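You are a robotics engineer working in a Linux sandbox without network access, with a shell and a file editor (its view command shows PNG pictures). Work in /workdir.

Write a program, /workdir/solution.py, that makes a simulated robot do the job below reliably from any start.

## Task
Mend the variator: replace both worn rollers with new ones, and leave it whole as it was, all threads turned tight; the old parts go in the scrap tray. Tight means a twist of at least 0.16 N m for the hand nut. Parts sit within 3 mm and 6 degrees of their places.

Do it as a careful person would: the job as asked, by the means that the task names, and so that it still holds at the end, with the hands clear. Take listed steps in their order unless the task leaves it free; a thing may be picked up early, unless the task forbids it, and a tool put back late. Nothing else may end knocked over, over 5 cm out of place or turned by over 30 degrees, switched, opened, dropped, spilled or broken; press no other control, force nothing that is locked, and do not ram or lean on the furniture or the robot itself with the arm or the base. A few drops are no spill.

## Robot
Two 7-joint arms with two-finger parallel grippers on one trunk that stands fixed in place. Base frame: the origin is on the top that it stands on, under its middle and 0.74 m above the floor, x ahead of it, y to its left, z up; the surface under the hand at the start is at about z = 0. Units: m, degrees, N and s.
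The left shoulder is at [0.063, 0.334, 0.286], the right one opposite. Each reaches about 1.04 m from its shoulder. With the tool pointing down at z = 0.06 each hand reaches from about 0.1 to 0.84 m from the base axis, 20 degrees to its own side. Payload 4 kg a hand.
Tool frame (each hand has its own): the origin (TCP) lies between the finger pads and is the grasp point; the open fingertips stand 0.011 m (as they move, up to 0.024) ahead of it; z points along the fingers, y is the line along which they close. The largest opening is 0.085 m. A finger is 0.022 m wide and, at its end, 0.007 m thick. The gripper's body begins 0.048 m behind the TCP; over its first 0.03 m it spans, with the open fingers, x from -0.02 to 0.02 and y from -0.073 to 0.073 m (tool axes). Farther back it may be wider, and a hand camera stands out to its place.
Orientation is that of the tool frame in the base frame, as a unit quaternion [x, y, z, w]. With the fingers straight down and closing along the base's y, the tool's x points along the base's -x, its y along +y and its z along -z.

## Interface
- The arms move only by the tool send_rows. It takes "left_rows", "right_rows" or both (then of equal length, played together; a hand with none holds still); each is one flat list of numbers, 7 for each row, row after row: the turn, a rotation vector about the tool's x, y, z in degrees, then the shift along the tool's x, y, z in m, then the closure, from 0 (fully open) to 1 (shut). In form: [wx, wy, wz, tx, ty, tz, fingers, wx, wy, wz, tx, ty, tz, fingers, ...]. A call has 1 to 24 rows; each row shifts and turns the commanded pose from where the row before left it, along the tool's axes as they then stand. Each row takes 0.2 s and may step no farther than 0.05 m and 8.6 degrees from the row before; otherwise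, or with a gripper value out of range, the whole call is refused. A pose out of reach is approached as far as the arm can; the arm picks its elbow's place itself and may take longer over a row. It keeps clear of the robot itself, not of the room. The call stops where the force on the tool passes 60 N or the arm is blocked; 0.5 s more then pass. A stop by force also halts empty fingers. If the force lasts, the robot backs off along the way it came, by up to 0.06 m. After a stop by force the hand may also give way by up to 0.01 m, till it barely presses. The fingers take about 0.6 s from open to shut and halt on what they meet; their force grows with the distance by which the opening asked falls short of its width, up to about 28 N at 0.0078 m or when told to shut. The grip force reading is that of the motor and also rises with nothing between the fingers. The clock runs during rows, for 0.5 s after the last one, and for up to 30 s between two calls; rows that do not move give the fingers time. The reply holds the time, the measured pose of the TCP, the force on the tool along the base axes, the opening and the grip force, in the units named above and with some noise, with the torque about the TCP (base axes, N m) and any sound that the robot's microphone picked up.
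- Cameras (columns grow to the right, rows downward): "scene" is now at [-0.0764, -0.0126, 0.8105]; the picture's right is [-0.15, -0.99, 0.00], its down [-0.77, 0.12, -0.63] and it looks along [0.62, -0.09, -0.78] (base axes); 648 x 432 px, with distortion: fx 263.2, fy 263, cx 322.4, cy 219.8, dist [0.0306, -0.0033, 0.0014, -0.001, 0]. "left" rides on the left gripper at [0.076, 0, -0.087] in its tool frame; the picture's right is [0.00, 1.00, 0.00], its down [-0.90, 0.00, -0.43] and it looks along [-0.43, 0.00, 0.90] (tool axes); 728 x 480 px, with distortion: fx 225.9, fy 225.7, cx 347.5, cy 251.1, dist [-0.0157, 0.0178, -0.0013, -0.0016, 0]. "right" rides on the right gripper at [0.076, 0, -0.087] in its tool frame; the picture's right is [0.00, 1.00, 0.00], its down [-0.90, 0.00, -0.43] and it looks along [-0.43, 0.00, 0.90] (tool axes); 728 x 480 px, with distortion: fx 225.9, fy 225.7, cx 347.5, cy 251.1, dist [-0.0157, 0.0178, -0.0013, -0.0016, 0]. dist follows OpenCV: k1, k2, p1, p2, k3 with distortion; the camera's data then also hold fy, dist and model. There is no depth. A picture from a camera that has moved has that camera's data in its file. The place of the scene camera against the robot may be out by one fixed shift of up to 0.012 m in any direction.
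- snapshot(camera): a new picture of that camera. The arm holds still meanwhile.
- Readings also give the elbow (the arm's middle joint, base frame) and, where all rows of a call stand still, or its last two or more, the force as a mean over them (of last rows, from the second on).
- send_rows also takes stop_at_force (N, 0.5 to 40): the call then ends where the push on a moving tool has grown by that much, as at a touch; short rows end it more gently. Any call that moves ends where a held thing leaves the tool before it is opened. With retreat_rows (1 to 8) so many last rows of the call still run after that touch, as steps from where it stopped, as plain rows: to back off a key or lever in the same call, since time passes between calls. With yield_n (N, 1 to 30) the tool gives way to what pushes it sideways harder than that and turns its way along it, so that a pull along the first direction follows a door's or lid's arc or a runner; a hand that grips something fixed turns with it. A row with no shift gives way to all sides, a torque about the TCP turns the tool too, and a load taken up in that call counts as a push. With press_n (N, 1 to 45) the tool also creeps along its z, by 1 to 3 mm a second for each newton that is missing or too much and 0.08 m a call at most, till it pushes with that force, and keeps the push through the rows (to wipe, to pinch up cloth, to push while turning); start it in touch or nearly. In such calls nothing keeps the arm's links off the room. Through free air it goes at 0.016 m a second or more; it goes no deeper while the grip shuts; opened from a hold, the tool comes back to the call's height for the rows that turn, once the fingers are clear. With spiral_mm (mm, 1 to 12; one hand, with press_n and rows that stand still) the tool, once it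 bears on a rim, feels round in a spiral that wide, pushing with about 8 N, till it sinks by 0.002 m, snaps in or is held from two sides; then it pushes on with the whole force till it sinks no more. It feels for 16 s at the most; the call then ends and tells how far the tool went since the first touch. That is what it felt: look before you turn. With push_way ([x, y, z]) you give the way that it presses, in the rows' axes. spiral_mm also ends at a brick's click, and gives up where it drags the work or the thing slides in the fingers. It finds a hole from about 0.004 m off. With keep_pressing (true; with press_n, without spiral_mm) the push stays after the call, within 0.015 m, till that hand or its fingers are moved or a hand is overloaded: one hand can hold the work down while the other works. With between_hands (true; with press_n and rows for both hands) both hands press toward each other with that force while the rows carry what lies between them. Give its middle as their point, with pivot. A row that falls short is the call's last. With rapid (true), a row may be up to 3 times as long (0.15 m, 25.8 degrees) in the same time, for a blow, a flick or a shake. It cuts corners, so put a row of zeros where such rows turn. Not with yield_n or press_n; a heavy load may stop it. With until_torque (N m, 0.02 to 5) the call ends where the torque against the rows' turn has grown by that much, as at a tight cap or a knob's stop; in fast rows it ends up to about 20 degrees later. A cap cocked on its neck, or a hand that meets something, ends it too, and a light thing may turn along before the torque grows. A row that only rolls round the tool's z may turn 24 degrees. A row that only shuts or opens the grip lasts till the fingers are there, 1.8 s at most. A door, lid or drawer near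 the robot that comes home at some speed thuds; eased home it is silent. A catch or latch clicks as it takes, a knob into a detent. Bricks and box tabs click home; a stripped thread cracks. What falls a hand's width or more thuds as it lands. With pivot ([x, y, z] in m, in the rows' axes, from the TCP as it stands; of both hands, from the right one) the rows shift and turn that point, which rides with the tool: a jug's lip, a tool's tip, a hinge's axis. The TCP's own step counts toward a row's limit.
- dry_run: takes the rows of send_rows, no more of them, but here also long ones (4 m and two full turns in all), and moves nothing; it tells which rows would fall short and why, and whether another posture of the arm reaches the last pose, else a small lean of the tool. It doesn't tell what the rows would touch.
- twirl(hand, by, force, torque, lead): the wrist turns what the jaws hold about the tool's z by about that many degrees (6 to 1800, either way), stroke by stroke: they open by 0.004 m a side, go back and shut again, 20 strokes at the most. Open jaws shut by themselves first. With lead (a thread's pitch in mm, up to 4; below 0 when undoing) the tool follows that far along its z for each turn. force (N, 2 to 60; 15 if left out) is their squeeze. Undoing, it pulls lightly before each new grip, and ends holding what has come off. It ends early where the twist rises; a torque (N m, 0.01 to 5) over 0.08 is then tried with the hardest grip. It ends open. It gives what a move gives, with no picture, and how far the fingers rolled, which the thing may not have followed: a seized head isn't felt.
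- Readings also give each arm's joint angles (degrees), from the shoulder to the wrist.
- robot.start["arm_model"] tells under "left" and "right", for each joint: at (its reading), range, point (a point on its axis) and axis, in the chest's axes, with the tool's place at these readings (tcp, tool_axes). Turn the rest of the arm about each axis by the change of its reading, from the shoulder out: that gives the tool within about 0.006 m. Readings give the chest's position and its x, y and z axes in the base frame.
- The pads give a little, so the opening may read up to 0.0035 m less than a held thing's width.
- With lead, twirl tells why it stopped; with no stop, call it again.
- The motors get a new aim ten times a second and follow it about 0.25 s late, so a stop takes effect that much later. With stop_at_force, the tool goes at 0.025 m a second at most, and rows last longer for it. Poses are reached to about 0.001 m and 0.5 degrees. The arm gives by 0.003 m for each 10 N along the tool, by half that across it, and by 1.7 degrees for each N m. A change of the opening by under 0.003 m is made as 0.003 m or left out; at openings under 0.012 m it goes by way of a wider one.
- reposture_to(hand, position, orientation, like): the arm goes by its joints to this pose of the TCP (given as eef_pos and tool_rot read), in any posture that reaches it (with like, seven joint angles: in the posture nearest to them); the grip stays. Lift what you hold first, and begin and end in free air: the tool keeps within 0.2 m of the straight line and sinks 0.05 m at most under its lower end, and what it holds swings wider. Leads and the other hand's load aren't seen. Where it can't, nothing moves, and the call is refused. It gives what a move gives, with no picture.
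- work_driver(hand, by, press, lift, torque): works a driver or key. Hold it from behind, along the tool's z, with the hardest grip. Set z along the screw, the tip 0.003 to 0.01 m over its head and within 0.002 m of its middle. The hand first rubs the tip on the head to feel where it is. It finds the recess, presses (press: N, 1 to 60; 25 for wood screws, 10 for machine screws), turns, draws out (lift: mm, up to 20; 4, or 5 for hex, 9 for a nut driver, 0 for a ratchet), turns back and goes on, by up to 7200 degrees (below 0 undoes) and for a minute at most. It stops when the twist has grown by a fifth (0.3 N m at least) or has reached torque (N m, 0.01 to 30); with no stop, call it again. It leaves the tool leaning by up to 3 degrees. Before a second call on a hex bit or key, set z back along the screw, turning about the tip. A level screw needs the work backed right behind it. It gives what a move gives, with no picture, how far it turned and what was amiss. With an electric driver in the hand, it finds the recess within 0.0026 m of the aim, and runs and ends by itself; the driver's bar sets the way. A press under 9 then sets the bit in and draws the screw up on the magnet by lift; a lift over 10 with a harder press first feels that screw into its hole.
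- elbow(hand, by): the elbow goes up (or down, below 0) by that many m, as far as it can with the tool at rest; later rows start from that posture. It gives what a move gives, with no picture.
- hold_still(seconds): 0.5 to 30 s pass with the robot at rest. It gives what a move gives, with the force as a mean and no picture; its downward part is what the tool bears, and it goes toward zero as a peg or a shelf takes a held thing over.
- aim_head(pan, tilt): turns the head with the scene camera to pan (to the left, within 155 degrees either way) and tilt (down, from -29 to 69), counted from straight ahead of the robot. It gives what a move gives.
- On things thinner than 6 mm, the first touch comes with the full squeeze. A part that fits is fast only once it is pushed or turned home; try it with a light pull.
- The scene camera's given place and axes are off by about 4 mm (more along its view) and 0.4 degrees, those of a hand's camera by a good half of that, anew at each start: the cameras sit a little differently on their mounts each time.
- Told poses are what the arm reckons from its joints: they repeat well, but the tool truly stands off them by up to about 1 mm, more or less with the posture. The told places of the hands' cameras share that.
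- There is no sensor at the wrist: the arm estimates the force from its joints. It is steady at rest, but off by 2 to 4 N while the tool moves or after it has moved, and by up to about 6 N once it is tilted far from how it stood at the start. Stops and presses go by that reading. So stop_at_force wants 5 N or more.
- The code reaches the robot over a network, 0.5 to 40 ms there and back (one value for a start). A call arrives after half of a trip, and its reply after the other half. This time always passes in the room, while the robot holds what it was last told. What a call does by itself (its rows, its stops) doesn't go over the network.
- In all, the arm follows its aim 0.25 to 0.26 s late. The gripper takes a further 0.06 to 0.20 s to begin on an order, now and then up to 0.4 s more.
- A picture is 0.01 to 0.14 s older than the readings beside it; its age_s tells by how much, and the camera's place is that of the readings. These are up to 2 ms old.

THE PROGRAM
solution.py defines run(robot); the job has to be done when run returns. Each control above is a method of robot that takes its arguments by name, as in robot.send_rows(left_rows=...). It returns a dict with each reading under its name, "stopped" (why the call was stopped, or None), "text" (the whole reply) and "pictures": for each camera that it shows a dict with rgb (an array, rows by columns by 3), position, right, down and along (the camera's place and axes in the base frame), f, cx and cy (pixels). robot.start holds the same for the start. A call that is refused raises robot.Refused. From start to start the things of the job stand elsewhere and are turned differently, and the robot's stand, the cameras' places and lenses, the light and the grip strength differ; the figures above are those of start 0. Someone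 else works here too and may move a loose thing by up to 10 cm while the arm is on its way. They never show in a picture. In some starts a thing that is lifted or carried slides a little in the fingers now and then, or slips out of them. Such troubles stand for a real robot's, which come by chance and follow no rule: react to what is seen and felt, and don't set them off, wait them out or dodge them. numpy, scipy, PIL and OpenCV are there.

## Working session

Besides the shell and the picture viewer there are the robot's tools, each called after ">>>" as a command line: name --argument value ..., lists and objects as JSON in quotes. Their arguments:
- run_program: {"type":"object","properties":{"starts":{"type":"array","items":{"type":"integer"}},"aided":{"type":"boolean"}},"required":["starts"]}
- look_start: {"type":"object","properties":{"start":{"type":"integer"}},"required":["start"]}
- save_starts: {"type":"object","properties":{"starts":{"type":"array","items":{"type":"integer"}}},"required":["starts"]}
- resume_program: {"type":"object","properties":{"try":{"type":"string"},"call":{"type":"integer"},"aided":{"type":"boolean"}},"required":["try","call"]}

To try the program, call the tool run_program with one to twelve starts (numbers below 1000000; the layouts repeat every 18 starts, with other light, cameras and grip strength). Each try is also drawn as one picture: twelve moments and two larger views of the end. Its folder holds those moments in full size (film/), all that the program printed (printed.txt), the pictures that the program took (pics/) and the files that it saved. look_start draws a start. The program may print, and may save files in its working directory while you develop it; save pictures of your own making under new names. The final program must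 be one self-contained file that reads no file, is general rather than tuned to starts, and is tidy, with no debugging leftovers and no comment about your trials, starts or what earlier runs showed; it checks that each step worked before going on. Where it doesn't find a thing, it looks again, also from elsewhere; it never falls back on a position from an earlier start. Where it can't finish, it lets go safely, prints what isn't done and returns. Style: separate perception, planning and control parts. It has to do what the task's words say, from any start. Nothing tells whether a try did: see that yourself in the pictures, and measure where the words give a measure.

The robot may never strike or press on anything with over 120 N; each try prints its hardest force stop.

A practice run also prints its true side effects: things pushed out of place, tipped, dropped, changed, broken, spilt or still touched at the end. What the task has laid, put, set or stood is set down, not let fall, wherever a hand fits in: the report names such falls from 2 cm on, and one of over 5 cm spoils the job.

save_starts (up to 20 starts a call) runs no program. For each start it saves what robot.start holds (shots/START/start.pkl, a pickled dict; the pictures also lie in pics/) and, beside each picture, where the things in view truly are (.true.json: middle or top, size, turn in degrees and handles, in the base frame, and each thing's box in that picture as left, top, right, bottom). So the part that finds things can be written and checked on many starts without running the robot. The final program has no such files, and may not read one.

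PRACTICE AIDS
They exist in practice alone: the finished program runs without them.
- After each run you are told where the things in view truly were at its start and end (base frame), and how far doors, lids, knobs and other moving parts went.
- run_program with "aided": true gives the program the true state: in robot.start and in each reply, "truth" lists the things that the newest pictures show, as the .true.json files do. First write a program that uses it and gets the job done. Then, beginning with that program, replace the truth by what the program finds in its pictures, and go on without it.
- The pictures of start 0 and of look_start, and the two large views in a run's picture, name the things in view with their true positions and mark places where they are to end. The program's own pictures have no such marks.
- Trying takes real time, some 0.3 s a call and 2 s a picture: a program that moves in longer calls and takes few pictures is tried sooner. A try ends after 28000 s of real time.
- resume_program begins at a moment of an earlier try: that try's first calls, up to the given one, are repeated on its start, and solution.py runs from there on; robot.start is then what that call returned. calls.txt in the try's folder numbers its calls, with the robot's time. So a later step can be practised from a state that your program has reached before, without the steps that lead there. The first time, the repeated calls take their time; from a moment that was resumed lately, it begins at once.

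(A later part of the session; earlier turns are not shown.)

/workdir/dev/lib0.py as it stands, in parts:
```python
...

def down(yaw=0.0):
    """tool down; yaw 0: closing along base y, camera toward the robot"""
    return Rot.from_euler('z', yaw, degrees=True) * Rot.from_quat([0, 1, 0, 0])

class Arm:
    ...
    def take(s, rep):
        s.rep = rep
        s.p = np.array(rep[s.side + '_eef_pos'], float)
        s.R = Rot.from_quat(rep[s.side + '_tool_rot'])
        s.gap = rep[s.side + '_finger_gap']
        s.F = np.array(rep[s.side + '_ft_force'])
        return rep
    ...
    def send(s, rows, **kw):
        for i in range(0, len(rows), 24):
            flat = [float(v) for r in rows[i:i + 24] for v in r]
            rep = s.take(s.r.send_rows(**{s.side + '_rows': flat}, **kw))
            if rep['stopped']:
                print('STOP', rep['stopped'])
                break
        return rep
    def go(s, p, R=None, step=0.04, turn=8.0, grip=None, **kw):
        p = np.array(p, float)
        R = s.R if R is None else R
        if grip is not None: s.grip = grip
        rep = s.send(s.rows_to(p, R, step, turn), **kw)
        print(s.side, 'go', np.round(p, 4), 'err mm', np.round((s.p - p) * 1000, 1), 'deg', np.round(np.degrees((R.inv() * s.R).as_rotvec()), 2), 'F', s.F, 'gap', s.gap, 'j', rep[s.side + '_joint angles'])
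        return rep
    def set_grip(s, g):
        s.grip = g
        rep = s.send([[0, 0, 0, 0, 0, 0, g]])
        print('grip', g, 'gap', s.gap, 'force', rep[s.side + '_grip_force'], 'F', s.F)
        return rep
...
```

View /workdir/m_scene1.png

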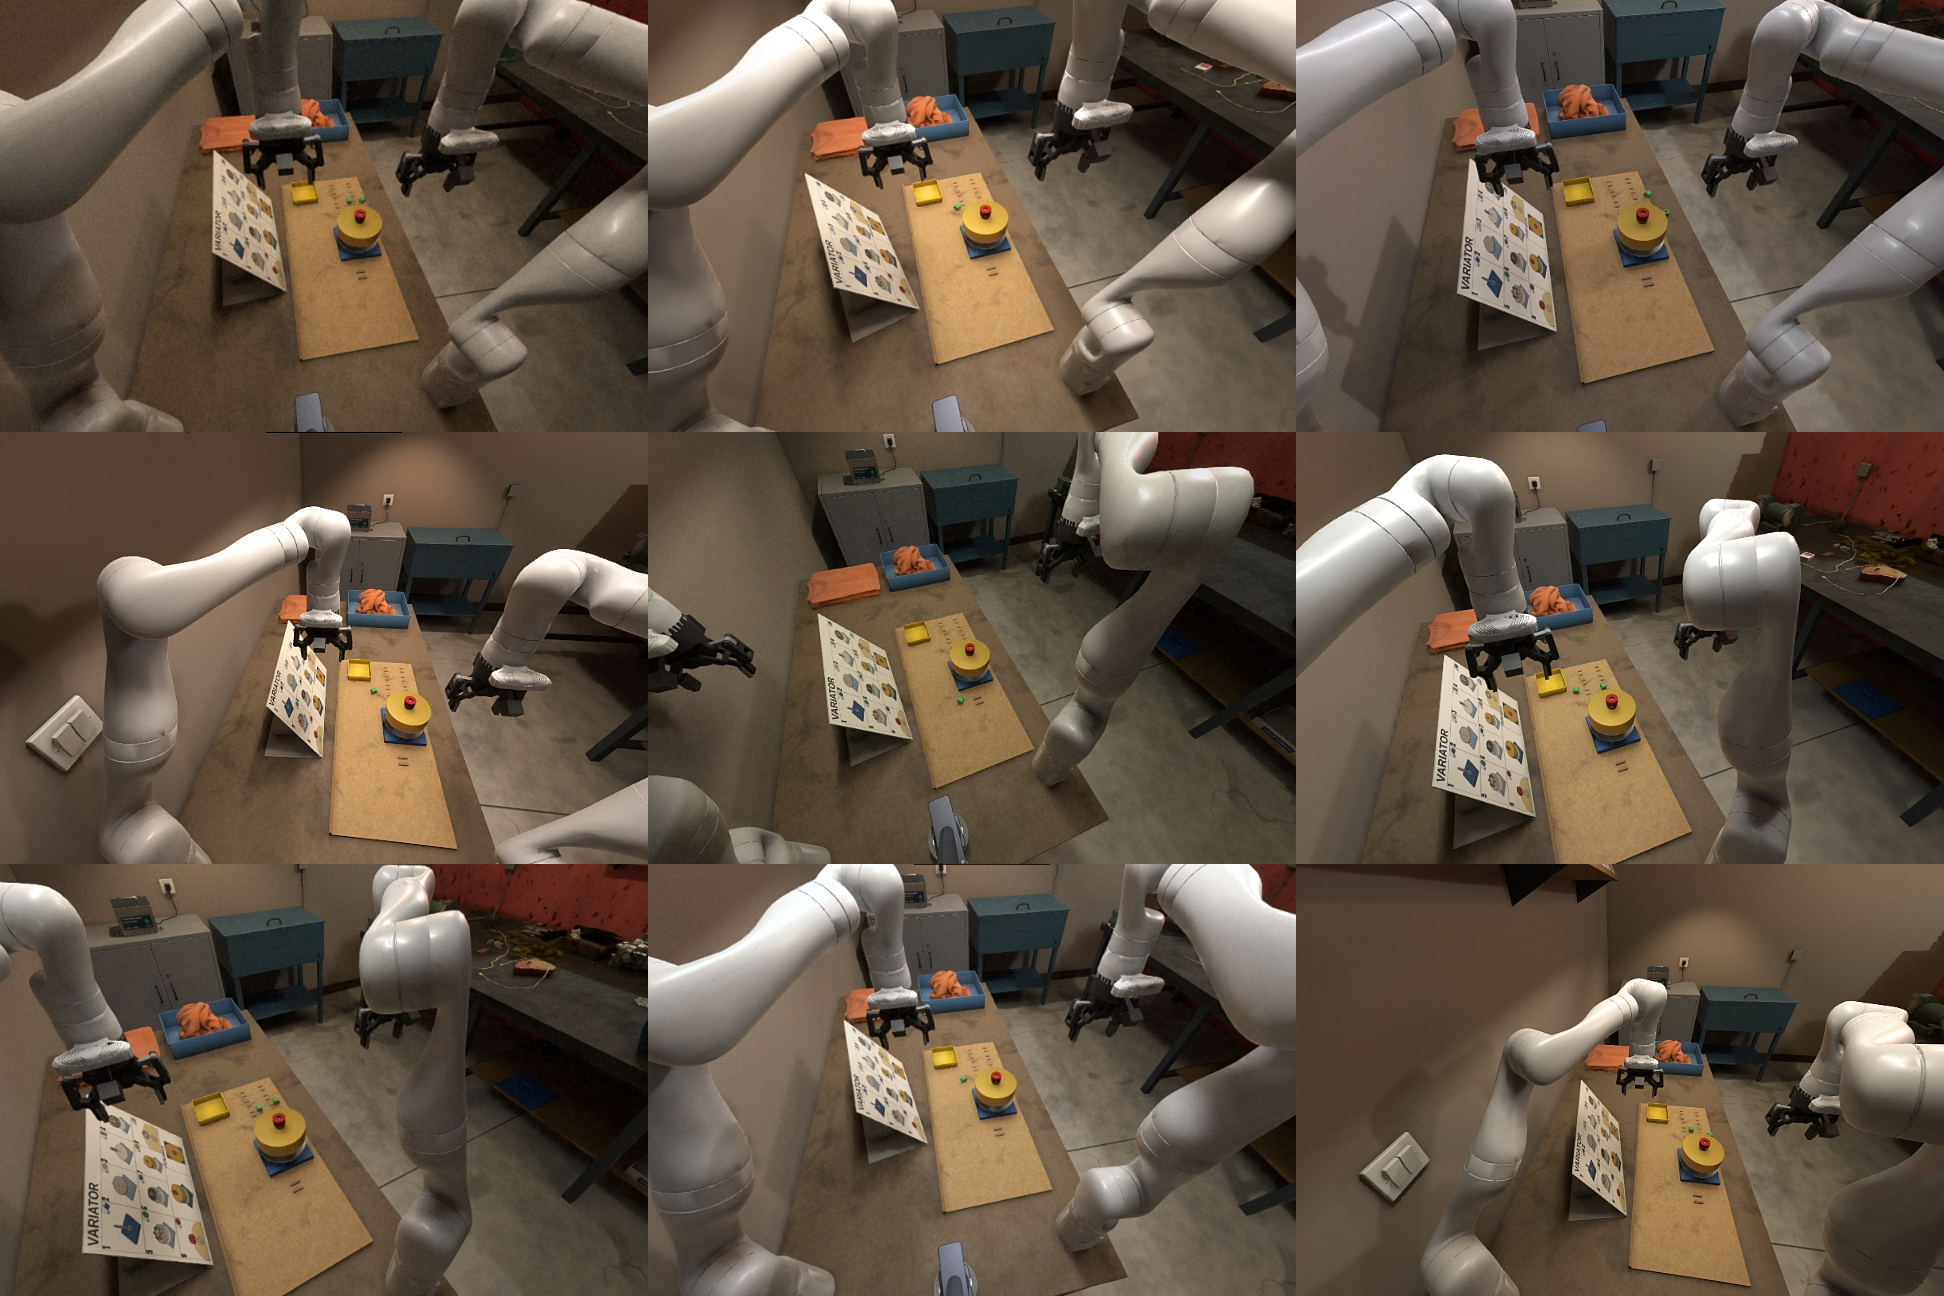

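```bash
cd /workdir/dev; cat >> lib0.py <<'EOF'

def show(rep, skip=('chest', 'head', 'elbow', 'clock')):
    print('\n'.join('    ' + l for l in rep['text'].split('\n') if not l.startswith('left_') and not any(k in l[:14] for k in skip)))
def truth(rep, names=None):
    t = rep.get('truth')
    if isinstance(t, dict): t = t.get('things', t)
    for x in t or []:
        if any(k in x['name'] for k in ['leaflet', 'board', 'stand', 'scrap', 'fan']): continue
        print('    T', {k: v for k, v in x.items() if k != 'box'})
def snapt(A, name):
    rep = A.r.snapshot(camera=A.side)
    pickle.dump({'pic': rep['pictures'][A.side], 'p': A.p, 'q': A.R.as_quat(), 'truth': rep.get('truth')}, open(name + '.pkl', 'wb'))
    cv2.imwrite(name + '.png', rep['pictures'][A.side]['rgb'][:, :, ::-1])
    print('SNAP', name); truth(rep)
    return rep
EOF
cat > e2.py <<'EOF'
def run(robot):
    L, R = Arm(robot, 'left'), Arm(robot, 'right')
    L.go([0.48, 0.15, 0.42], down(0)); print(L.rep['left_elbow'])
    rep=R.take(robot.reposture_to(hand='right', position=[0.45,-0.28,0.33], orientation=list(down(-90).as_quat()), like=[5,20,0,80,0,80,85]))
    show(rep)
    C=np.array([0.52,-0.23,0])
    R.go(C+[0,0,0.22], down(-90)); snapt(R,'a')
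    R.go(C+[0,0,0.19], down(-180)); snapt(R,'b')
    R.go(C+[0,0,0.157], down(-180),step=0.01,grip=0.3); snapt(R,'c')
    R.go(C+[0,0,0.157], down(-180))
    show(R.set_grip(1.0)); snapt(R,'d')
    rep=R.take(robot.twirl(hand='right',by=-360,force=30,lead=-1.5,torque=1.0)); show(rep); snapt(R,'e')
    rep=R.take(robot.twirl(hand='right',by=-1800,force=15,lead=-1.5)); show(rep); snapt(R,'f')
EOF
cat lib0.py e2.py > ../solution.py
```

```text
(no output)
```

>>> run_program --starts '[0]' --aided true

```text
start 0: the program ran to its end; ended at 113 s after 15 calls; force stops 0; side effects: none; picture: runs/003_start0/film.png
truly, at the start (base frame, m): fan pulley middle [0.52, -0.23, 0.053], turned 0.0 degrees; sliding pulley middle [0.52, -0.23, 0.089], turned 0.0 degrees; variator roller middle [0.691, -0.253, 0.02], turned 44.0 degrees; variator roller middle [0.614, -0.189, 0.02], turned -89.0 degrees; dust cover middle [0.52, -0.23, 0.116], turned 0.0 degrees; clamp washer middle [0.52, -0.23, 0.14], turned 0.0 degrees; hand nut middle [0.52, -0.23, 0.152], turned 0.0 degrees; scrap top [0.79, -0.08, 0.013], turned 0.0 degrees; variator leaflet middle [0.563, 0.157, 0.133], turned -9.0 degrees; variator board middle [0.52, -0.155, 0.011], turned 0.0 degrees; variator stand middle [0.52, -0.23, 0.082], turned 0.0 degrees
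truly, at the end (base frame, m): fan pulley middle [0.52, -0.23, 0.053], turned 0.0 degrees; sliding pulley middle [0.52, -0.23, 0.089], turned 0.0 degrees; variator roller middle [0.691, -0.253, 0.02], turned 44.0 degrees; variator roller middle [0.614, -0.189, 0.02], turned -89.0 degrees; dust cover middle [0.52, -0.23, 0.116], turned 0.0 degrees; clamp washer middle [0.52, -0.23, 0.14], turned 0.0 degrees; hand nut middle [0.52, -0.23, 0.158], turned 40.0 degrees; scrap top [0.79, -0.08, 0.013], turned 0.0 degrees; variator stand middle [0.52, -0.23, 0.082], turned 0.0 degrees; variator board middle [0.52, -0.155, 0.011], turned 0.0 degrees; scrap tray middle [0.79, -0.08, 0.024], turned 0.0 degrees; variator leaflet middle [0.563, 0.157, 0.133], turned -9.0 degrees
]
    right_tool_rot: [0.004, 1.0, 0.0, -0.002]
    right_ft_force: [-0.4, -0.4, 2.3]
    right_mean force: [-0.4, -0.44, 2.26]
    right_torque: [0.03, 0.03, 0.13]
    right_finger_gap: 0.0536
    right_grip_force: 0.0
    right_joint angles: [-15.0, 38.2, -44.0, 93.3, 29.4, 60.8, 142.0]
    fingers rolled: -360.0
    strokes: 3
SNAP e
    T {'name': 'sliding pulley', 'centre': [0.52, -0.23, 0.089], 'size': [0.14, 0.14, 0.046], 'yaw': 0.0, 'tilt': 0, 'foot_top_z': [0.066, 0.112]}
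    T {'name': 'variator roller', 'centre': [0.691, -0.253, 0.02], 'size': [0.023, 0.018, 0.023], 'yaw': 44.0, 'tilt': 11, 'foot_top_z': [0.007, 0.034]}
    T {'name': 'variator roller', 'centre': [0.614, -0.189, 0.02], 'size': [0.023, 0.018, 0.023], 'yaw': -89.0, 'tilt': 11, 'foot_top_z': [0.007, 0.034]}
    T {'name': 'dust cover', 'centre': [0.52, -0.23, 0.116], 'size': [0.145, 0.145, 0.04], 'yaw': 0.0, 'tilt': 0, 'foot_top_z': [0.096, 0.137]}
    T {'name': 'clamp washer', 'centre': [0.52, -0.23, 0.14], 'size': [0.034, 0.034, 0.006], 'yaw': 0.0, 'tilt': 0, 'foot_top_z': [0.137, 0.143]}
    T {'name': 'hand nut', 'centre': [0.52, -0.23, 0.154], 'size': [0.036, 0.036, 0.018], 'yaw': 0.0, 'tilt': 0, 'foot_top_z': [0.145, 0.163]}
    right_eef_pos: [0.52, -0.2298, 0.1631]
    right_tool_rot: [-0.341, 0.94, -0.007, 0.0]
    right_ft_force: [-0.8, -1.3, -0.3]
    right_mean force: [-0.89, -1.27, -0.24]
    right_torque: [0.42, -0.09, 0.09]
    right_finger_gap: 0.0524
    right_grip_force: 0.0
    right_joint angles: [-21.7, 44.4, -59.9, 92.9, 41.8, 67.7, 171.8]
    fingers rolled: -760.0
    strokes: 5
SNAP f
    T {'name': 'sliding pulley', 'centre': [0.52, -0.23, 0.089], 'size': [0.14, 0.14, 0.046], 'yaw': 0.0, 'tilt': 0, 'foot_top_z': [0.066, 0.112]}
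    T {'name': 'variator roller', 'centre': [0.691, -0.253, 0.02], 'size': [0.023, 0.018, 0.023], 'yaw': 44.0, 'tilt': 11, 'foot_top_z': [0.007, 0.034]}
    T {'name': 'variator roller', 'centre': [0.614, -0.189, 0.02], 'size': [0.023, 0.018, 0.023], 'yaw': -89.0, 'tilt': 11, 'foot_top_z': [0.007, 0.034]}
    T {'name': 'dust cover', 'centre': [0.52, -0.23, 0.116], 'size': [0.145, 0.145, 0.04], 'yaw': 0.0, 'tilt': 0, 'foot_top_z': [0.096, 0.137]}
    T {'name': 'clamp washer', 'centre': [0.52, -0.23, 0.14], 'size': [0.034, 0.034, 0.006], 'yaw': 0.0, 'tilt': 0, 'foot_top_z': [0.137, 0.143]}
    T {'name': 'hand nut', 'centre': [0.52, -0.23, 0.158], 'size': [0.036, 0.036, 0.018], 'yaw': 40.0, 'tilt': 0, 'foot_top_z': [0.149, 0.167]}
```

```bash
cd /workdir/runs; d=$(ls -d * | tail -1); cat $d/printed.txt; cat $d/calls.txt
```

```text
left go [0.48 0.15 0.42] err mm [-0.1 -0.2 -0.5] deg [0. 0. 0.] F [ 1.  -0.6 -0.9] gap 0.0851 j [17.5, 20.8, -9.4, 60.4, 3.3, 99.0, 154.3]
[0.2029, 0.2908, 0.6801]
    right_eef_pos: [0.4506, -0.2797, 0.3297]
    right_tool_rot: [0.708, 0.707, -0.002, 0.001]
    right_ft_force: [-1.7, 0.0, 0.7]
    right_torque: [0.2, 0.16, 0.1]
    right_finger_gap: 0.0851
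    right_grip_force: 0.0
    right_joint angles: [6.6, 11.7, -0.8, 89.0, 0.3, 79.4, 82.5]
right go [ 0.52 -0.23  0.22] err mm [-0.7  0.7  0.1] deg [-0.08  0.08  0.  ] F [0.8 0.7 0.4] gap 0.0851 j [10.7, 26.2, -2.2, 89.0, 1.0, 64.7, 76.9]
SNAP a
    T {'name': 'sliding pulley', 'centre': [0.52, -0.23, 0.089], 'size': [0.14, 0.14, 0.046], 'yaw': 0.0, 'tilt': 0, 'foot_top_z': [0.066, 0.112]}
    T {'name': 'variator roller', 'centre': [0.691, -0.253, 0.02], 'size': [0.023, 0.018, 0.023], 'yaw': 44.0, 'tilt': 11, 'foot_top_z': [0.007, 0.034]}
    T {'name': 'variator roller', 'centre': [0.614, -0.189, 0.02], 'size': [0.023, 0.018, 0.023], 'yaw': -89.0, 'tilt': 11, 'foot_top_z': [0.007, 0.034]}
    T {'name': 'dust cover', 'centre': [0.52, -0.23, 0.116], 'size': [0.145, 0.145, 0.04], 'yaw': 0.0, 'tilt': 0, 'foot_top_z': [0.096, 0.137]}
    T {'name': 'clamp washer', 'centre': [0.52, -0.23, 0.14], 'size': [0.034, 0.034, 0.006], 'yaw': 0.0, 'tilt': 0, 'foot_top_z': [0.137, 0.143]}
    T {'name': 'hand nut', 'centre': [0.52, -0.23, 0.152], 'size': [0.036, 0.036, 0.018], 'yaw': 0.0, 'tilt': 0, 'foot_top_z': [0.143, 0.161]}
right go [ 0.52 -0.23  0.19] err mm [ 0.6 -0.5  0.8] deg [ 0.23  0.11 -0.23] F [0.  0.8 0.1] gap 0.0851 j [23.7, 28.4, 17.7, 92.3, -9.8, 60.6, -3.0]
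SNAP b
    T {'name': 'sliding pulley', 'centre': [0.52, -0.23, 0.089], 'size': [0.14, 0.14, 0.046], 'yaw': 0.0, 'tilt': 0, 'foot_top_z': [0.066, 0.112]}
    T {'name': 'variator roller', 'centre': [0.691, -0.253, 0.02], 'size': [0.023, 0.018, 0.023], 'yaw': 44.0, 'tilt': 11, 'foot_top_z': [0.007, 0.034]}
    T {'name': 'variator roller', 'centre': [0.614, -0.189, 0.02], 'size': [0.023, 0.018, 0.023], 'yaw': -89.0, 'tilt': 11, 'foot_top_z': [0.007, 0.034]}
    T {'name': 'dust cover', 'centre': [0.52, -0.23, 0.116], 'size': [0.145, 0.145, 0.04], 'yaw': 0.0, 'tilt': 0, 'foot_top_z': [0.096, 0.137]}
    T {'name': 'clamp washer', 'centre': [0.52, -0.23, 0.14], 'size': [0.034, 0.034, 0.006], 'yaw': 0.0, 'tilt': 0, 'foot_top_z': [0.137, 0.143]}
    T {'name': 'hand nut', 'centre': [0.52, -0.23, 0.152], 'size': [0.036, 0.036, 0.018], 'yaw': 0.0, 'tilt': 0, 'foot_top_z': [0.143, 0.161]}
right go [ 0.52  -0.23   0.157] err mm [-0.9  0.  -0.2] deg [-0.34 -0.23 -0.11] F [ 0.6  0.7 -0.1] gap 0.06 j [23.6, 31.0, 17.1, 95.1, -10.2, 55.6, -2.9]
SNAP c
    T {'name': 'sliding pulley', 'centre': [0.52, -0.23, 0.089], 'size': [0.14, 0.14, 0.046], 'yaw': 0.0, 'tilt': 0, 'foot_top_z': [0.066, 0.112]}
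    T {'name': 'variator roller', 'centre': [0.691, -0.253, 0.02], 'size': [0.023, 0.018, 0.023], 'yaw': 44.0, 'tilt': 11, 'foot_top_z': [0.007, 0.034]}
    T {'name': 'variator roller', 'centre': [0.614, -0.189, 0.02], 'size': [0.023, 0.018, 0.023], 'yaw': -89.0, 'tilt': 11, 'foot_top_z': [0.007, 0.034]}
    T {'name': 'dust cover', 'centre': [0.52, -0.23, 0.116], 'size': [0.145, 0.145, 0.04], 'yaw': 0.0, 'tilt': 0, 'foot_top_z': [0.096, 0.137]}
    T {'name': 'clamp washer', 'centre': [0.52, -0.23, 0.14], 'size': [0.034, 0.034, 0.006], 'yaw': 0.0, 'tilt': 0, 'foot_top_z': [0.137, 0.143]}
    T {'name': 'hand nut', 'centre': [0.52, -0.23, 0.152], 'size': [0.036, 0.036, 0.018], 'yaw': 0.0, 'tilt': 0, 'foot_top_z': [0.143, 0.161]}
right go [ 0.52  -0.23   0.157] err mm [ 0.1 -0.2 -0.3] deg [ 0.23 -0.11  0.34] F [ 0.7  0.6 -0.6] gap 0.06 j [23.2, 31.0, 17.0, 95.1, -10.8, 55.5, -2.8]
grip 1.0 gap 0.0355 force 27.1 F [ 0.7  0.8 -0.3]
    right_eef_pos: [0.5201, -0.2302, 0.1568]
    right_tool_rot: [1.0, -0.003, -0.001, -0.002]
    right_ft_force: [0.7, 0.8, -0.3]
    right_mean force: [0.67, 0.69, -0.45]
    right_torque: [0.07, 0.2, 0.28]
    right_finger_gap: 0.0355
    right_grip_force: 27.1
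    right_joint angles: [23.2, 31.0, 17.0, 95.1, -10.8, 55.5, -2.8]
    right joints allow a turn about the tool's z of: [220.0, -240.0]
SNAP d
    T {'name': 'sliding pulley', 'centre': [0.52, -0.23, 0.089], 'size': [0.14, 0.14, 0.046], 'yaw': 0.0, 'tilt': 0, 'foot_top_z': [0.066, 0.112]}
    T {'name': 'variator roller', 'centre': [0.691, -0.253, 0.02], 'size': [0.023, 0.018, 0.023], 'yaw': 44.0, 'tilt': 11, 'foot_top_z': [0.007, 0.034]}
    T {'name': 'variator roller', 'centre': [0.614, -0.189, 0.02], 'size': [0.023, 0.018, 0.023], 'yaw': -89.0, 'tilt': 11, 'foot_top_z': [0.007, 0.034]}
    T {'name': 'dust cover', 'centre': [0.52, -0.23, 0.116], 'size': [0.145, 0.145, 0.04], 'yaw': 0.0, 'tilt': 0, 'foot_top_z': [0.096, 0.137]}
    T {'name': 'clamp washer', 'centre': [0.52, -0.23, 0.14], 'size': [0.034, 0.034, 0.006], 'yaw': 0.0, 'tilt': 0, 'foot_top_z': [0.137, 0.143]}
    T {'name': 'hand nut', 'centre': [0.52, -0.23, 0.152], 'size': [0.036, 0.036, 0.018], 'yaw': 0.0, 'tilt': 0, 'foot_top_z': [0.143, 0.161]}
    right_eef_pos: [0.5193, -0.2301, 0.1582]
    right_tool_rot: [0.004, 1.0, 0.0, -0.002]
    right_ft_force: [-0.4, -0.4, 2.3]
    right_mean force: [-0.4, -0.44, 2.26]
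    right_torque: [0.03, 0.03, 0.13]
    right_finger_gap: 0.0536
    right_grip_force: 0.0
    right_joint angles: [-15.0, 38.2, -44.0, 93.3, 29.4, 60.8, 142.0]
    fingers rolled: -360.0
    strokes: 3
SNAP e
    T {'name': 'sliding pulley', 'centre': [0.52, -0.23, 0.089], 'size': [0.14, 0.14, 0.046], 'yaw': 0.0, 'tilt': 0, 'foot_top_z': [0.066, 0.112]}
    T {'name': 'variator roller', 'centre': [0.691, -0.253, 0.02], 'size': [0.023, 0.018, 0.023], 'yaw': 44.0, 'tilt': 11, 'foot_top_z': [0.007, 0.034]}
    T {'name': 'variator roller', 'centre': [0.614, -0.189, 0.02], 'size': [0.023, 0.018, 0.023], 'yaw': -89.0, 'tilt': 11, 'foot_top_z': [0.007, 0.034]}
    T {'name': 'dust cover', 'centre': [0.52, -0.23, 0.116], 'size': [0.145, 0.145, 0.04], 'yaw': 0.0, 'tilt': 0, 'foot_top_z': [0.096, 0.137]}
    T {'name': 'clamp washer', 'centre': [0.52, -0.23, 0.14], 'size': [0.034, 0.034, 0.006], 'yaw': 0.0, 'tilt': 0, 'foot_top_z': [0.137, 0.143]}
    T {'name': 'hand nut', 'centre': [0.52, -0.23, 0.154], 'size': [0.036, 0.036, 0.018], 'yaw': 0.0, 'tilt': 0, 'foot_top_z': [0.145, 0.163]}
    right_eef_pos: [0.52, -0.2298, 0.1631]
    right_tool_rot: [-0.341, 0.94, -0.007, 0.0]
    right_ft_force: [-0.8, -1.3, -0.3]
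    right_mean force: [-0.89, -1.27, -0.24]
    right_torque: [0.42, -0.09, 0.09]
    right_finger_gap: 0.0524
    right_grip_force: 0.0
    right_joint angles: [-21.7, 44.4, -59.9, 92.9, 41.8, 67.7, 171.8]
    fingers rolled: -760.0
    strokes: 5
SNAP f
    T {'name': 'sliding pulley', 'centre': [0.52, -0.23, 0.089], 'size': [0.14, 0.14, 0.046], 'yaw': 0.0, 'tilt': 0, 'foot_top_z': [0.066, 0.112]}
    T {'name': 'variator roller', 'centre': [0.691, -0.253, 0.02], 'size': [0.023, 0.018, 0.023], 'yaw': 44.0, 'tilt': 11, 'foot_top_z': [0.007, 0.034]}
    T {'name': 'variator roller', 'centre': [0.614, -0.189, 0.02], 'size': [0.023, 0.018, 0.023], 'yaw': -89.0, 'tilt': 11, 'foot_top_z': [0.007, 0.034]}
    T {'name': 'dust cover', 'centre': [0.52, -0.23, 0.116], 'size': [0.145, 0.145, 0.04], 'yaw': 0.0, 'tilt': 0, 'foot_top_z': [0.096, 0.137]}
    T {'name': 'clamp washer', 'centre': [0.52, -0.23, 0.14], 'size': [0.034, 0.034, 0.006], 'yaw': 0.0, 'tilt': 0, 'foot_top_z': [0.137, 0.143]}
    T {'name': 'hand nut', 'centre': [0.52, -0.23, 0.158], 'size': [0.036, 0.036, 0.018], 'yaw': 40.0, 'tilt': 0, 'foot_top_z': [0.149, 0.167]}
1 2.3 s send_rows
2 7.4 s reposture_to
3 8.7 s send_rows
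4 8.7 s snapshot
5 11.7 s send_rows
6 11.7 s snapshot
7 13.0 s send_rows
8 13.0 s snapshot
9 13.8 s send_rows
10 14.7 s send_rows
11 14.7 s snapshot
12 42.5 s twirl
13 42.5 s snapshot
14 113.3 s twirl
15 113.3 s snapshot
```

```bash
cd /workdir/dev; python3 - <<'EOF'
s=open('lib0.py').read()
s=s.replace("def down(yaw","import builtins\n_LOG=open('log.txt','w')\ndef print(*a):\n    builtins.print(*a,file=_LOG,flush=True)\n\ndef down(yaw",1)
s=s[:s.index("def show(")]+'''
def show(rep, skip=('chest', 'head', 'elbow', 'clock', 'tool_rot', 'mean')):
    print('  ' + ' | '.join(l.replace('right_', '') for l in rep['text'].split('\\n') if not l.startswith('left_') and not any(k in l[:16] for k in skip)))
_last = {}
def truth(rep):
    t = rep.get('truth')
    if isinstance(t, dict): t = t.get('things', t)
    for x in t or []:
        if any(k in x['name'] for k in ['leaflet', 'board', 'stand', 'scrap', 'fan']): continue
        line = f"{x['name']} {x['centre']} sz {x['size']} yaw {x['yaw']} tilt {x['tilt']} z {x['foot_top_z']}"
        if line not in _last: print('    T', line)
        _last[line] = 1
def snapt(A, name):
    rep = A.r.snapshot(camera=A.side)
    pickle.dump({'pic': rep['pictures'][A.side], 'p': A.p, 'q': A.R.as_quat(), 'truth': rep.get('truth')}, open(name + '.pkl', 'wb'))
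    cv2.imwrite(name + '.png', rep['pictures'][A.side]['rgb'][:, :, ::-1])
    print('SNAP', name); truth(rep)
    return rep
def yaw_of(R):
    x = R.apply([-1, 0, 0]); y = math.degrees(math.atan2(x[1], x[0]))
    return y - 360 if y > 12 else y
def turn_to(A, yaw):
    y0 = yaw_of(A.R)
    n = math.ceil(abs(yaw - y0) / 20)
    if n: A.send([[0, 0, -(yaw - y0) / n, 0, 0, 0, A.grip]] * n)
'''
open('lib0.py','w').write(s)
EOF
cat > e3.py <<'EOF'
def run(robot):
    R = Arm(robot, 'right'); R.grip=0.38
    C=np.array([0.52,-0.23,0])
    turn_to(R,-150)
    R.go(R.p,down(-150))
    for k in range(3):
        rep=R.take(robot.twirl(hand='right',by=-720,force=15,lead=-2.0)); show(rep); snapt(R,f'f{k}')
        if R.gap<0.04: break
    R.grip=1.0
    R.go(R.p+[0,0,0.03],step=0.01); snapt(R,'g')
    turn_to(R,-180)
    R.go([0.36,-0.28,0.19],down(-180)); snapt(R,'g2')
    R.go([0.36,-0.28,0.035],down(-180))
    show(R.go([0.36,-0.28,0.015],down(-180),stop_at_force=5,step=0.005))
    R.set_grip(0.35)
    R.go([0.36,-0.28,0.2],down(-180))
    R.go(C+[0,0,0.2],down(-180)); snapt(R,'h')
    R.go(C+[0,0,0.165],down(-180)); snapt(R,'h2')
EOF
cat lib0.py e3.py > ../solution.py
cat > /workdir/last.sh <<'EOF'
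cd /workdir/runs; d=$(ls -d * | tail -1); echo $d; cat $d/log.txt; tail -${1:-3} $d/calls.txt
EOF
```

```text
(no output)
```

>>> resume_program --try "003_start0" --call 15 --aided true

```text
start 0: the program ran to its end; ended at 145 s after 17 calls; force stops 0; side effects: none; picture: runs/004_start0/film.png
truly, at the start (base frame, m): fan pulley middle [0.52, -0.23, 0.053], turned 0.0 degrees; sliding pulley middle [0.52, -0.23, 0.089], turned 0.0 degrees; variator roller middle [0.691, -0.253, 0.02], turned 44.0 degrees; variator roller middle [0.614, -0.189, 0.02], turned -89.0 degrees; dust cover middle [0.52, -0.23, 0.116], turned 0.0 degrees; clamp washer middle [0.52, -0.23, 0.14], turned 0.0 degrees; hand nut middle [0.52, -0.23, 0.152], turned 0.0 degrees; scrap top [0.79, -0.08, 0.013], turned 0.0 degrees; variator leaflet middle [0.563, 0.157, 0.133], turned -9.0 degrees; variator board middle [0.52, -0.155, 0.011], turned 0.0 degrees; variator stand middle [0.52, -0.23, 0.082], turned 0.0 degrees
truly, at the end (base frame, m): fan pulley middle [0.518, -0.228, 0.053], turned -2.0 degrees; sliding pulley middle [0.518, -0.227, 0.089], turned -2.0 degrees; variator roller middle [0.691, -0.253, 0.02], turned 44.0 degrees; variator roller middle [0.614, -0.189, 0.02], turned -89.0 degrees; dust cover middle [0.518, -0.228, 0.116], turned -7.0 degrees; clamp washer middle [0.518, -0.228, 0.14], turned -4.0 degrees; hand nut middle [0.518, -0.228, 0.158], turned 65.0 degrees; scrap top [0.79, -0.08, 0.013], turned 0.0 degrees; variator stand middle [0.518, -0.228, 0.082], turned -2.0 degrees; variator board middle [0.52, -0.155, 0.011], turned 0.0 degrees; scrap tray middle [0.79, -0.08, 0.024], turned 0.0 degrees; variator leaflet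 middle [0.563, 0.157, 0.133], turned -9.0 degrees
```

```bash
sh /workdir/last.sh 30
```

```text
004_start0
right go [ 0.5192 -0.2291  0.1627] err mm [-1.1  0.2  0. ] deg [ -0.74   1.04 139.95] F [-2.7 -0.8  0.7] gap 0.0524 j [-20.9, 85.3, -117.0, 93.2, 83.7, 117.4, 175.3]
  eef_pos: [0.5072, -0.2548, 0.1554] | ft_force: [-1.6, -2.3, 1.2] | torque: [0.18, 0.05, 0.28] | finger_gap: 0.0 | grip_force: 22.0 | joint angles: [-32.1, 63.9, -90.2, 97.7, 65.2, 86.7, 5.4] | fingers rolled: 0.0 | strokes: 0 | stopped: the grip shut on nothing
SNAP f0
    T sliding pulley [0.518, -0.228, 0.089] sz [0.14, 0.14, 0.046] yaw -2.0 tilt 0 z [0.066, 0.112]
    T variator roller [0.691, -0.253, 0.02] sz [0.023, 0.018, 0.023] yaw 44.0 tilt 11 z [0.007, 0.034]
    T variator roller [0.614, -0.189, 0.02] sz [0.023, 0.018, 0.023] yaw -89.0 tilt 11 z [0.007, 0.034]
    T dust cover [0.518, -0.228, 0.116] sz [0.145, 0.145, 0.04] yaw -7.0 tilt 0 z [0.096, 0.137]
    T clamp washer [0.518, -0.228, 0.14] sz [0.034, 0.034, 0.006] yaw -4.0 tilt 0 z [0.137, 0.143]
    T hand nut [0.518, -0.228, 0.158] sz [0.036, 0.036, 0.018] yaw 55.0 tilt 0 z [0.149, 0.167]
right go [ 0.5072 -0.2548  0.1854] err mm [ 0.  -0.1  0.1] deg [-0.09 -0.07 -0.  ] F [-1.6 -0.7  1.3] gap 0.0 j [-32.2, 61.2, -91.8, 95.1, 62.2, 88.9, 7.4]
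SNAP g
right go [ 0.36 -0.28  0.19] err mm [-1.4 -1.2 -0.8] deg [-0.11  0.34 -0.23] F [-1.5  1.4  1. ] gap 0.0 j [-33.5, 14.0, -50.4, 120.8, 14.3, 50.8, -25.0]
SNAP g2
    T sliding pulley [0.518, -0.227, 0.089] sz [0.14, 0.14, 0.046] yaw -2.0 tilt 0 z [0.066, 0.112]
    T hand nut [0.518, -0.228, 0.158] sz [0.036, 0.036, 0.018] yaw 65.0 tilt 0 z [0.149, 0.167]
right go [ 0.36  -0.28   0.035] err mm [-0.5  0.3  0.7] deg [ 0.   -0.46 -0.11] F [-1.5  0.9  2.3] gap 0.0 j [-10.0, 34.2, -25.8, 131.7, 39.9, 22.2, -49.5]
STOP stopped in row 3 (right hand): the force on the tool changed by as much as was asked; the commanded pose now lies on the row's line, as far along as the tool got
right go [ 0.36  -0.28   0.015] err mm [ 0.   0.7 17.9] deg [ 0.   -0.34 -0.23] F [-2.6 -0.5  3.2] gap 0.0 j [-9.1, 34.4, -24.7, 131.9, 40.6, 21.2, -50.2]
  eef_pos: [0.36, -0.2793, 0.0329] | ft_force: [-2.6, -0.5, 3.2] | torque: [0.28, -0.03, 0.21] | finger_gap: 0.0 | grip_force: 17.9 | joint angles: [-9.1, 34.4, -24.7, 131.9, 40.6, 21.2, -50.2] | right joints allow a turn about the tool's z of: [240.0, -260.0] | stopped in row 3 (right hand): the force on the tool changed by as much as was asked; the commanded pose now lies on the row's line, as far along as the tool got
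grip 0.35 gap 0.0547 force 0.1 F [-2.2 -0.6  2.3]
right go [ 0.36 -0.28  0.2 ] err mm [-1.4  0.1 -0.2] deg [0.23 0.34 0.  ] F [-0.5 -1.1  0.9] gap 0.0547 j [-32.8, 12.1, -48.6, 119.6, 11.3, 52.4, -22.0]
right go [ 0.52 -0.23  0.2 ] err mm [ 0.5 -0.9  0.1] deg [-0.11 -0.11  0.  ] F [-1.1 -0.3  1.1] gap 0.0547 j [-14.1, 34.2, -42.1, 89.6, 24.4, 65.9, -33.3]
SNAP h
right go [ 0.52  -0.23   0.165] err mm [-0.1 -0.1 -0.2] deg [-0.11 -0.23  0.  ] F [-0.7  0.3  2.3] gap 0.0547 j [-12.9, 36.5, -40.3, 92.8, 26.2, 60.7, -34.9]
SNAP h2
3 8.7 s send_rows
4 8.7 s snapshot
5 11.7 s send_rows
6 11.7 s snapshot
7 13.0 s send_rows
8 13.0 s snapshot
9 13.8 s send_rows
10 14.7 s send_rows
11 14.7 s snapshot
12 42.5 s twirl
13 42.5 s snapshot
14 113.3 s twirl
15 113.3 s snapshot
16 115.6 s send_rows
17 116.3 s send_rows
18 133.6 s twirl
19 133.6 s snapshot
20 134.7 s send_rows
21 134.7 s snapshot
22 136.1 s send_rows
23 137.4 s send_rows
24 137.4 s snapshot
25 138.7 s send_rows
26 139.8 s send_rows
27 140.9 s send_rows
28 142.4 s send_rows
29 144.7 s send_rows
30 144.7 s snapshot
31 145.4 s send_rows
32 145.4 s snapshot
```

```bash
cd /workdir/dev; python3 - <<'EOF'
s=open('lib0.py').read()
s=s[:s.index("def yaw_of(")]+'''
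def yaw_of(A):
    x = A.R.apply([-1, 0, 0]); y = math.degrees(math.atan2(x[1], x[0]))
    ref = A.rep['right_joint angles'][6] - 165
    return y + 360 * round((ref - y) / 360)
def turn_to(A, yaw):
    y0 = yaw_of(A)
    n = math.ceil(abs(yaw - y0) / 20)
    if n: A.send([[0, 0, -(yaw - y0) / n, 0, 0, 0, A.grip]] * n)
def clos(gap): return float(np.clip(1 - gap / 0.0851, 0, 1))
'''
open('lib0.py','w').write(s)
EOF
cat > e3.py <<'EOF'
import time
def run(robot):
    R = Arm(robot, 'right'); R.grip=0.38
    C=np.array([0.52,-0.23,0])
    turn_to(R,-150)
    R.go(C+[0,0,0.173],down(-150))
    for k in range(3):
        t=time.time()
        rep=R.take(robot.twirl(hand='right',by=-720,force=15,lead=-2.0)); show(rep); print(time.time()-t, rep['clock']); snapt(R,f'f{k}')
        if R.gap<0.04: break
    R.grip=1.0
    R.go(R.p+[0,0,0.03],step=0.01); snapt(R,'g')
    turn_to(R,-180)
    R.go([0.36,-0.28,0.21],down(-180)); snapt(R,'g2')
    R.go([0.36,-0.28,0.045],down(-180))
    show(R.go([0.36,-0.28,0.025],down(-180),stop_at_force=5,step=0.005))
    R.set_grip(0.35)
    R.go([0.36,-0.28,0.2],down(-180))
    R.go(C+[0,0,0.2],down(-180)); snapt(R,'h')
    R.go(C+[0,0,0.165],down(-180)); snapt(R,'h2')
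EOF
cat lib0.py e3.py > ../solution.py
```

```text
(no output)
```

>>> resume_program --try "003_start0" --call 15 --aided true

```text
start 0: the program ran to its end; ended at 228 s after 19 calls; force stops 0; side effects: none; picture: runs/005_start0/film.png
truly, at the start (base frame, m): fan pulley middle [0.52, -0.23, 0.053], turned 0.0 degrees; sliding pulley middle [0.52, -0.23, 0.089], turned 0.0 degrees; variator roller middle [0.691, -0.253, 0.02], turned 44.0 degrees; variator roller middle [0.614, -0.189, 0.02], turned -89.0 degrees; dust cover middle [0.52, -0.23, 0.116], turned 0.0 degrees; clamp washer middle [0.52, -0.23, 0.14], turned 0.0 degrees; hand nut middle [0.52, -0.23, 0.152], turned 0.0 degrees; scrap top [0.79, -0.08, 0.013], turned 0.0 degrees; variator leaflet middle [0.563, 0.157, 0.133], turned -9.0 degrees; variator board middle [0.52, -0.155, 0.011], turned 0.0 degrees; variator stand middle [0.52, -0.23, 0.082], turned 0.0 degrees
truly, at the end (base frame, m): fan pulley middle [0.52, -0.23, 0.053], turned 0.0 degrees; sliding pulley middle [0.52, -0.23, 0.089], turned 0.0 degrees; variator roller middle [0.69, -0.253, 0.02], turned 44.0 degrees; variator roller middle [0.614, -0.189, 0.02], turned -89.0 degrees; dust cover middle [0.52, -0.23, 0.116], turned 0.0 degrees; clamp washer middle [0.52, -0.23, 0.14], turned 0.0 degrees; hand nut middle [0.359, -0.28, 0.018], turned -169.0 degrees; variator stand middle [0.52, -0.23, 0.082], turned 0.0 degrees; variator board middle [0.52, -0.155, 0.011], turned 0.0 degrees; scrap tray middle [0.79, -0.08, 0.024], turned 0.0 degrees; variator leaflet middle [0.563, 0.157, 0.133], turned -9.0 degrees
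```

```bash
sh /workdir/last.sh 3
```

```text
005_start0
right go [ 0.52  -0.23   0.173] err mm [ 0.  -1.2 -0.2] deg [ 0.03 -0.11  0.34] F [-1.  -1.2  0.1] gap 0.0524 j [53.2, 47.1, 74.3, 94.9, -46.8, 75.2, 59.1]
  eef_pos: [0.5196, -0.2302, 0.1763] | ft_force: [1.1, -1.2, 1.5] | torque: [0.31, 0.36, 0.28] | finger_gap: 0.0536 | grip_force: 0.0 | joint angles: [-20.4, 40.3, -54.4, 92.2, 35.0, 65.6, 167.0] | fingers rolled: -720.0 | strokes: 5
128.64066553115845 177.9
SNAP f0
    T sliding pulley [0.52, -0.23, 0.089] sz [0.14, 0.14, 0.046] yaw 0.0 tilt 0 z [0.066, 0.112]
    T variator roller [0.691, -0.253, 0.02] sz [0.023, 0.018, 0.023] yaw 44.0 tilt 11 z [0.007, 0.034]
    T variator roller [0.614, -0.189, 0.02] sz [0.023, 0.018, 0.023] yaw -89.0 tilt 11 z [0.007, 0.034]
    T dust cover [0.52, -0.23, 0.116] sz [0.145, 0.145, 0.04] yaw 0.0 tilt 0 z [0.096, 0.137]
    T clamp washer [0.52, -0.23, 0.14] sz [0.034, 0.034, 0.006] yaw 0.0 tilt 0 z [0.137, 0.143]
    T hand nut [0.52, -0.23, 0.161] sz [0.036, 0.036, 0.018] yaw 40.0 tilt 0 z [0.152, 0.17]
  eef_pos: [0.5194, -0.2312, 0.1827] | ft_force: [-0.5, 0.2, -0.7] | torque: [0.13, 0.15, -0.04] | finger_gap: 0.0352 | grip_force: 27.6 | joint angles: [-24.2, 43.9, -63.3, 91.6, 40.7, 70.0, 172.1] | fingers rolled: -370.0 | strokes: 3 | stopped: it has come off its thread and is still held
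69.93280124664307 213.1
SNAP f1
    T variator roller [0.69, -0.253, 0.02] sz [0.023, 0.018, 0.023] yaw 44.0 tilt 11 z [0.007, 0.034]
    T hand nut [0.52, -0.231, 0.167] sz [0.036, 0.036, 0.018] yaw 50.0 tilt 0 z [0.158, 0.176]
right go [ 0.5194 -0.2312  0.2127] err mm [-0.3  0.3  0.3] deg [0. 0. 0.] F [-0.2 -0.1 -0.6] gap 0.0352 j [-26.3, 44.9, -70.2, 88.7, 42.6, 76.5, 170.5]
SNAP g
    T hand nut [0.52, -0.231, 0.197] sz [0.036, 0.036, 0.018] yaw 50.0 tilt 0 z [0.188, 0.206]
right go [ 0.36 -0.28  0.21] err mm [-0.8  0.1 -0.1] deg [0.23 0.34 0.11] F [-0.7  0.3  0.8] gap 0.0352 j [73.9, 43.9, 107.5, 121.2, -42.7, 78.7, 49.8]
SNAP g2
    T hand nut [0.359, -0.28, 0.194] sz [0.036, 0.036, 0.018] yaw -169.0 tilt 1 z [0.185, 0.204]
right go [ 0.36  -0.28   0.045] err mm [ 0.4 -0.1 -0.1] deg [-0.34 -0.11  0.  ] F [-0.6 -1.7  0.9] gap 0.0352 j [59.8, 58.4, 81.9, 133.9, -70.5, 63.1, 67.2]
STOP stopped in row 4 (right hand): the force on the tool changed by as much as was asked; the commanded pose now lies on the row's line, as far along as the tool got
right go [ 0.36  -0.28   0.025] err mm [-0.4 -0.6  8.7] deg [-0.34 -0.23  0.  ] F [-1.2  0.2  2.5] gap 0.0352 j [58.8, 59.4, 79.9, 134.5, -72.8, 62.2, 68.6]
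  eef_pos: [0.3596, -0.2806, 0.0337] | ft_force: [-1.2, 0.2, 2.5] | torque: [-0.02, 0.02, 0.18] | finger_gap: 0.0352 | grip_force: 27.7 | joint angles: [58.8, 59.4, 79.9, 134.5, -72.8, 62.2, 68.6] | right joints allow a turn about the tool's z of: [250.0, -260.0] | stopped in row 4 (right hand): the force on the tool changed by as much as was asked; the commanded pose now lies on the row's line, as far along as the tool got
grip 0.35 gap 0.0557 force 0.1 F [-0.8  0.3  1.8]
right go [ 0.36 -0.28  0.2 ] err mm [ 0.2 -1.   0.2] deg [0.23 0.11 0.11] F [-1.6  0.2 -0.1] gap 0.0557 j [72.8, 44.0, 105.6, 122.0, -43.6, 77.2, 50.3]
right go [ 0.52 -0.23  0.2 ] err mm [-1.  -0.4 -0.2] deg [ 0.23 -0.11  0.  ] F [0.1 0.1 1.1] gap 0.0557 j [55.9, 53.7, 88.7, 92.8, -53.9, 87.5, 35.6]
SNAP h
    T hand nut [0.359, -0.28, 0.018] sz [0.036, 0.036, 0.018] yaw -169.0 tilt 0 z [0.009, 0.027]
right go [ 0.52  -0.23   0.165] err mm [ 0.2 -0.8  0.3] deg [-0.23 -0.23  0.  ] F [-0.1  1.4  1.9] gap 0.0557 j [55.5, 56.1, 85.9, 95.5, -56.1, 83.6, 36.8]
SNAP h2
32 227.4 s snapshot
33 228.1 s send_rows
34 228.1 s snapshot
```

```bash
cd /workdir/dev; cat > /workdir/mont.py <<'EOF'
import sys,cv2,numpy as np,glob,os
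# usage: mont.py run names(comma) [x0 y0 x1 y1 scale] [cols]
run=sorted(glob.glob('/workdir/runs/*'))[-1] if sys.argv[1]=='-' else glob.glob(f'/workdir/runs/{sys.argv[1]}*')[0]
names=sys.argv[2].split(',')
a=sys.argv[3:]
box=[int(v) for v in a[:4]] if len(a)>=5 else [0,0,728,480]
sc=float(a[4]) if len(a)>=5 else 1
cols=int(a[5]) if len(a)>5 else 2
ims=[]
for n in names:
    f=f'{run}/{n}.png' if os.path.exists(f'{run}/{n}.png') else glob.glob(f'{run}/pics/{n}*.png')[0]
    im=cv2.imread(f)[box[1]:box[3],box[0]:box[2]]
    im=cv2.resize(im,None,fx=sc,fy=sc,interpolation=cv2.INTER_CUBIC)
    cv2.putText(im,n,(4,16),0,0.55,(255,255,255),1); ims.append(im)
cols=min(cols,len(ims))
while len(ims)%cols: ims.append(np.zeros_like(ims[0]))
cv2.imwrite('/workdir/v.png',np.vstack([np.hstack(ims[i:i+cols]) for i in range(0,len(ims),cols)]))
EOF
python3 /workdir/mont.py - f0,g,h,h2 220 130 480 400 2.2
```

```text
(no output)
```

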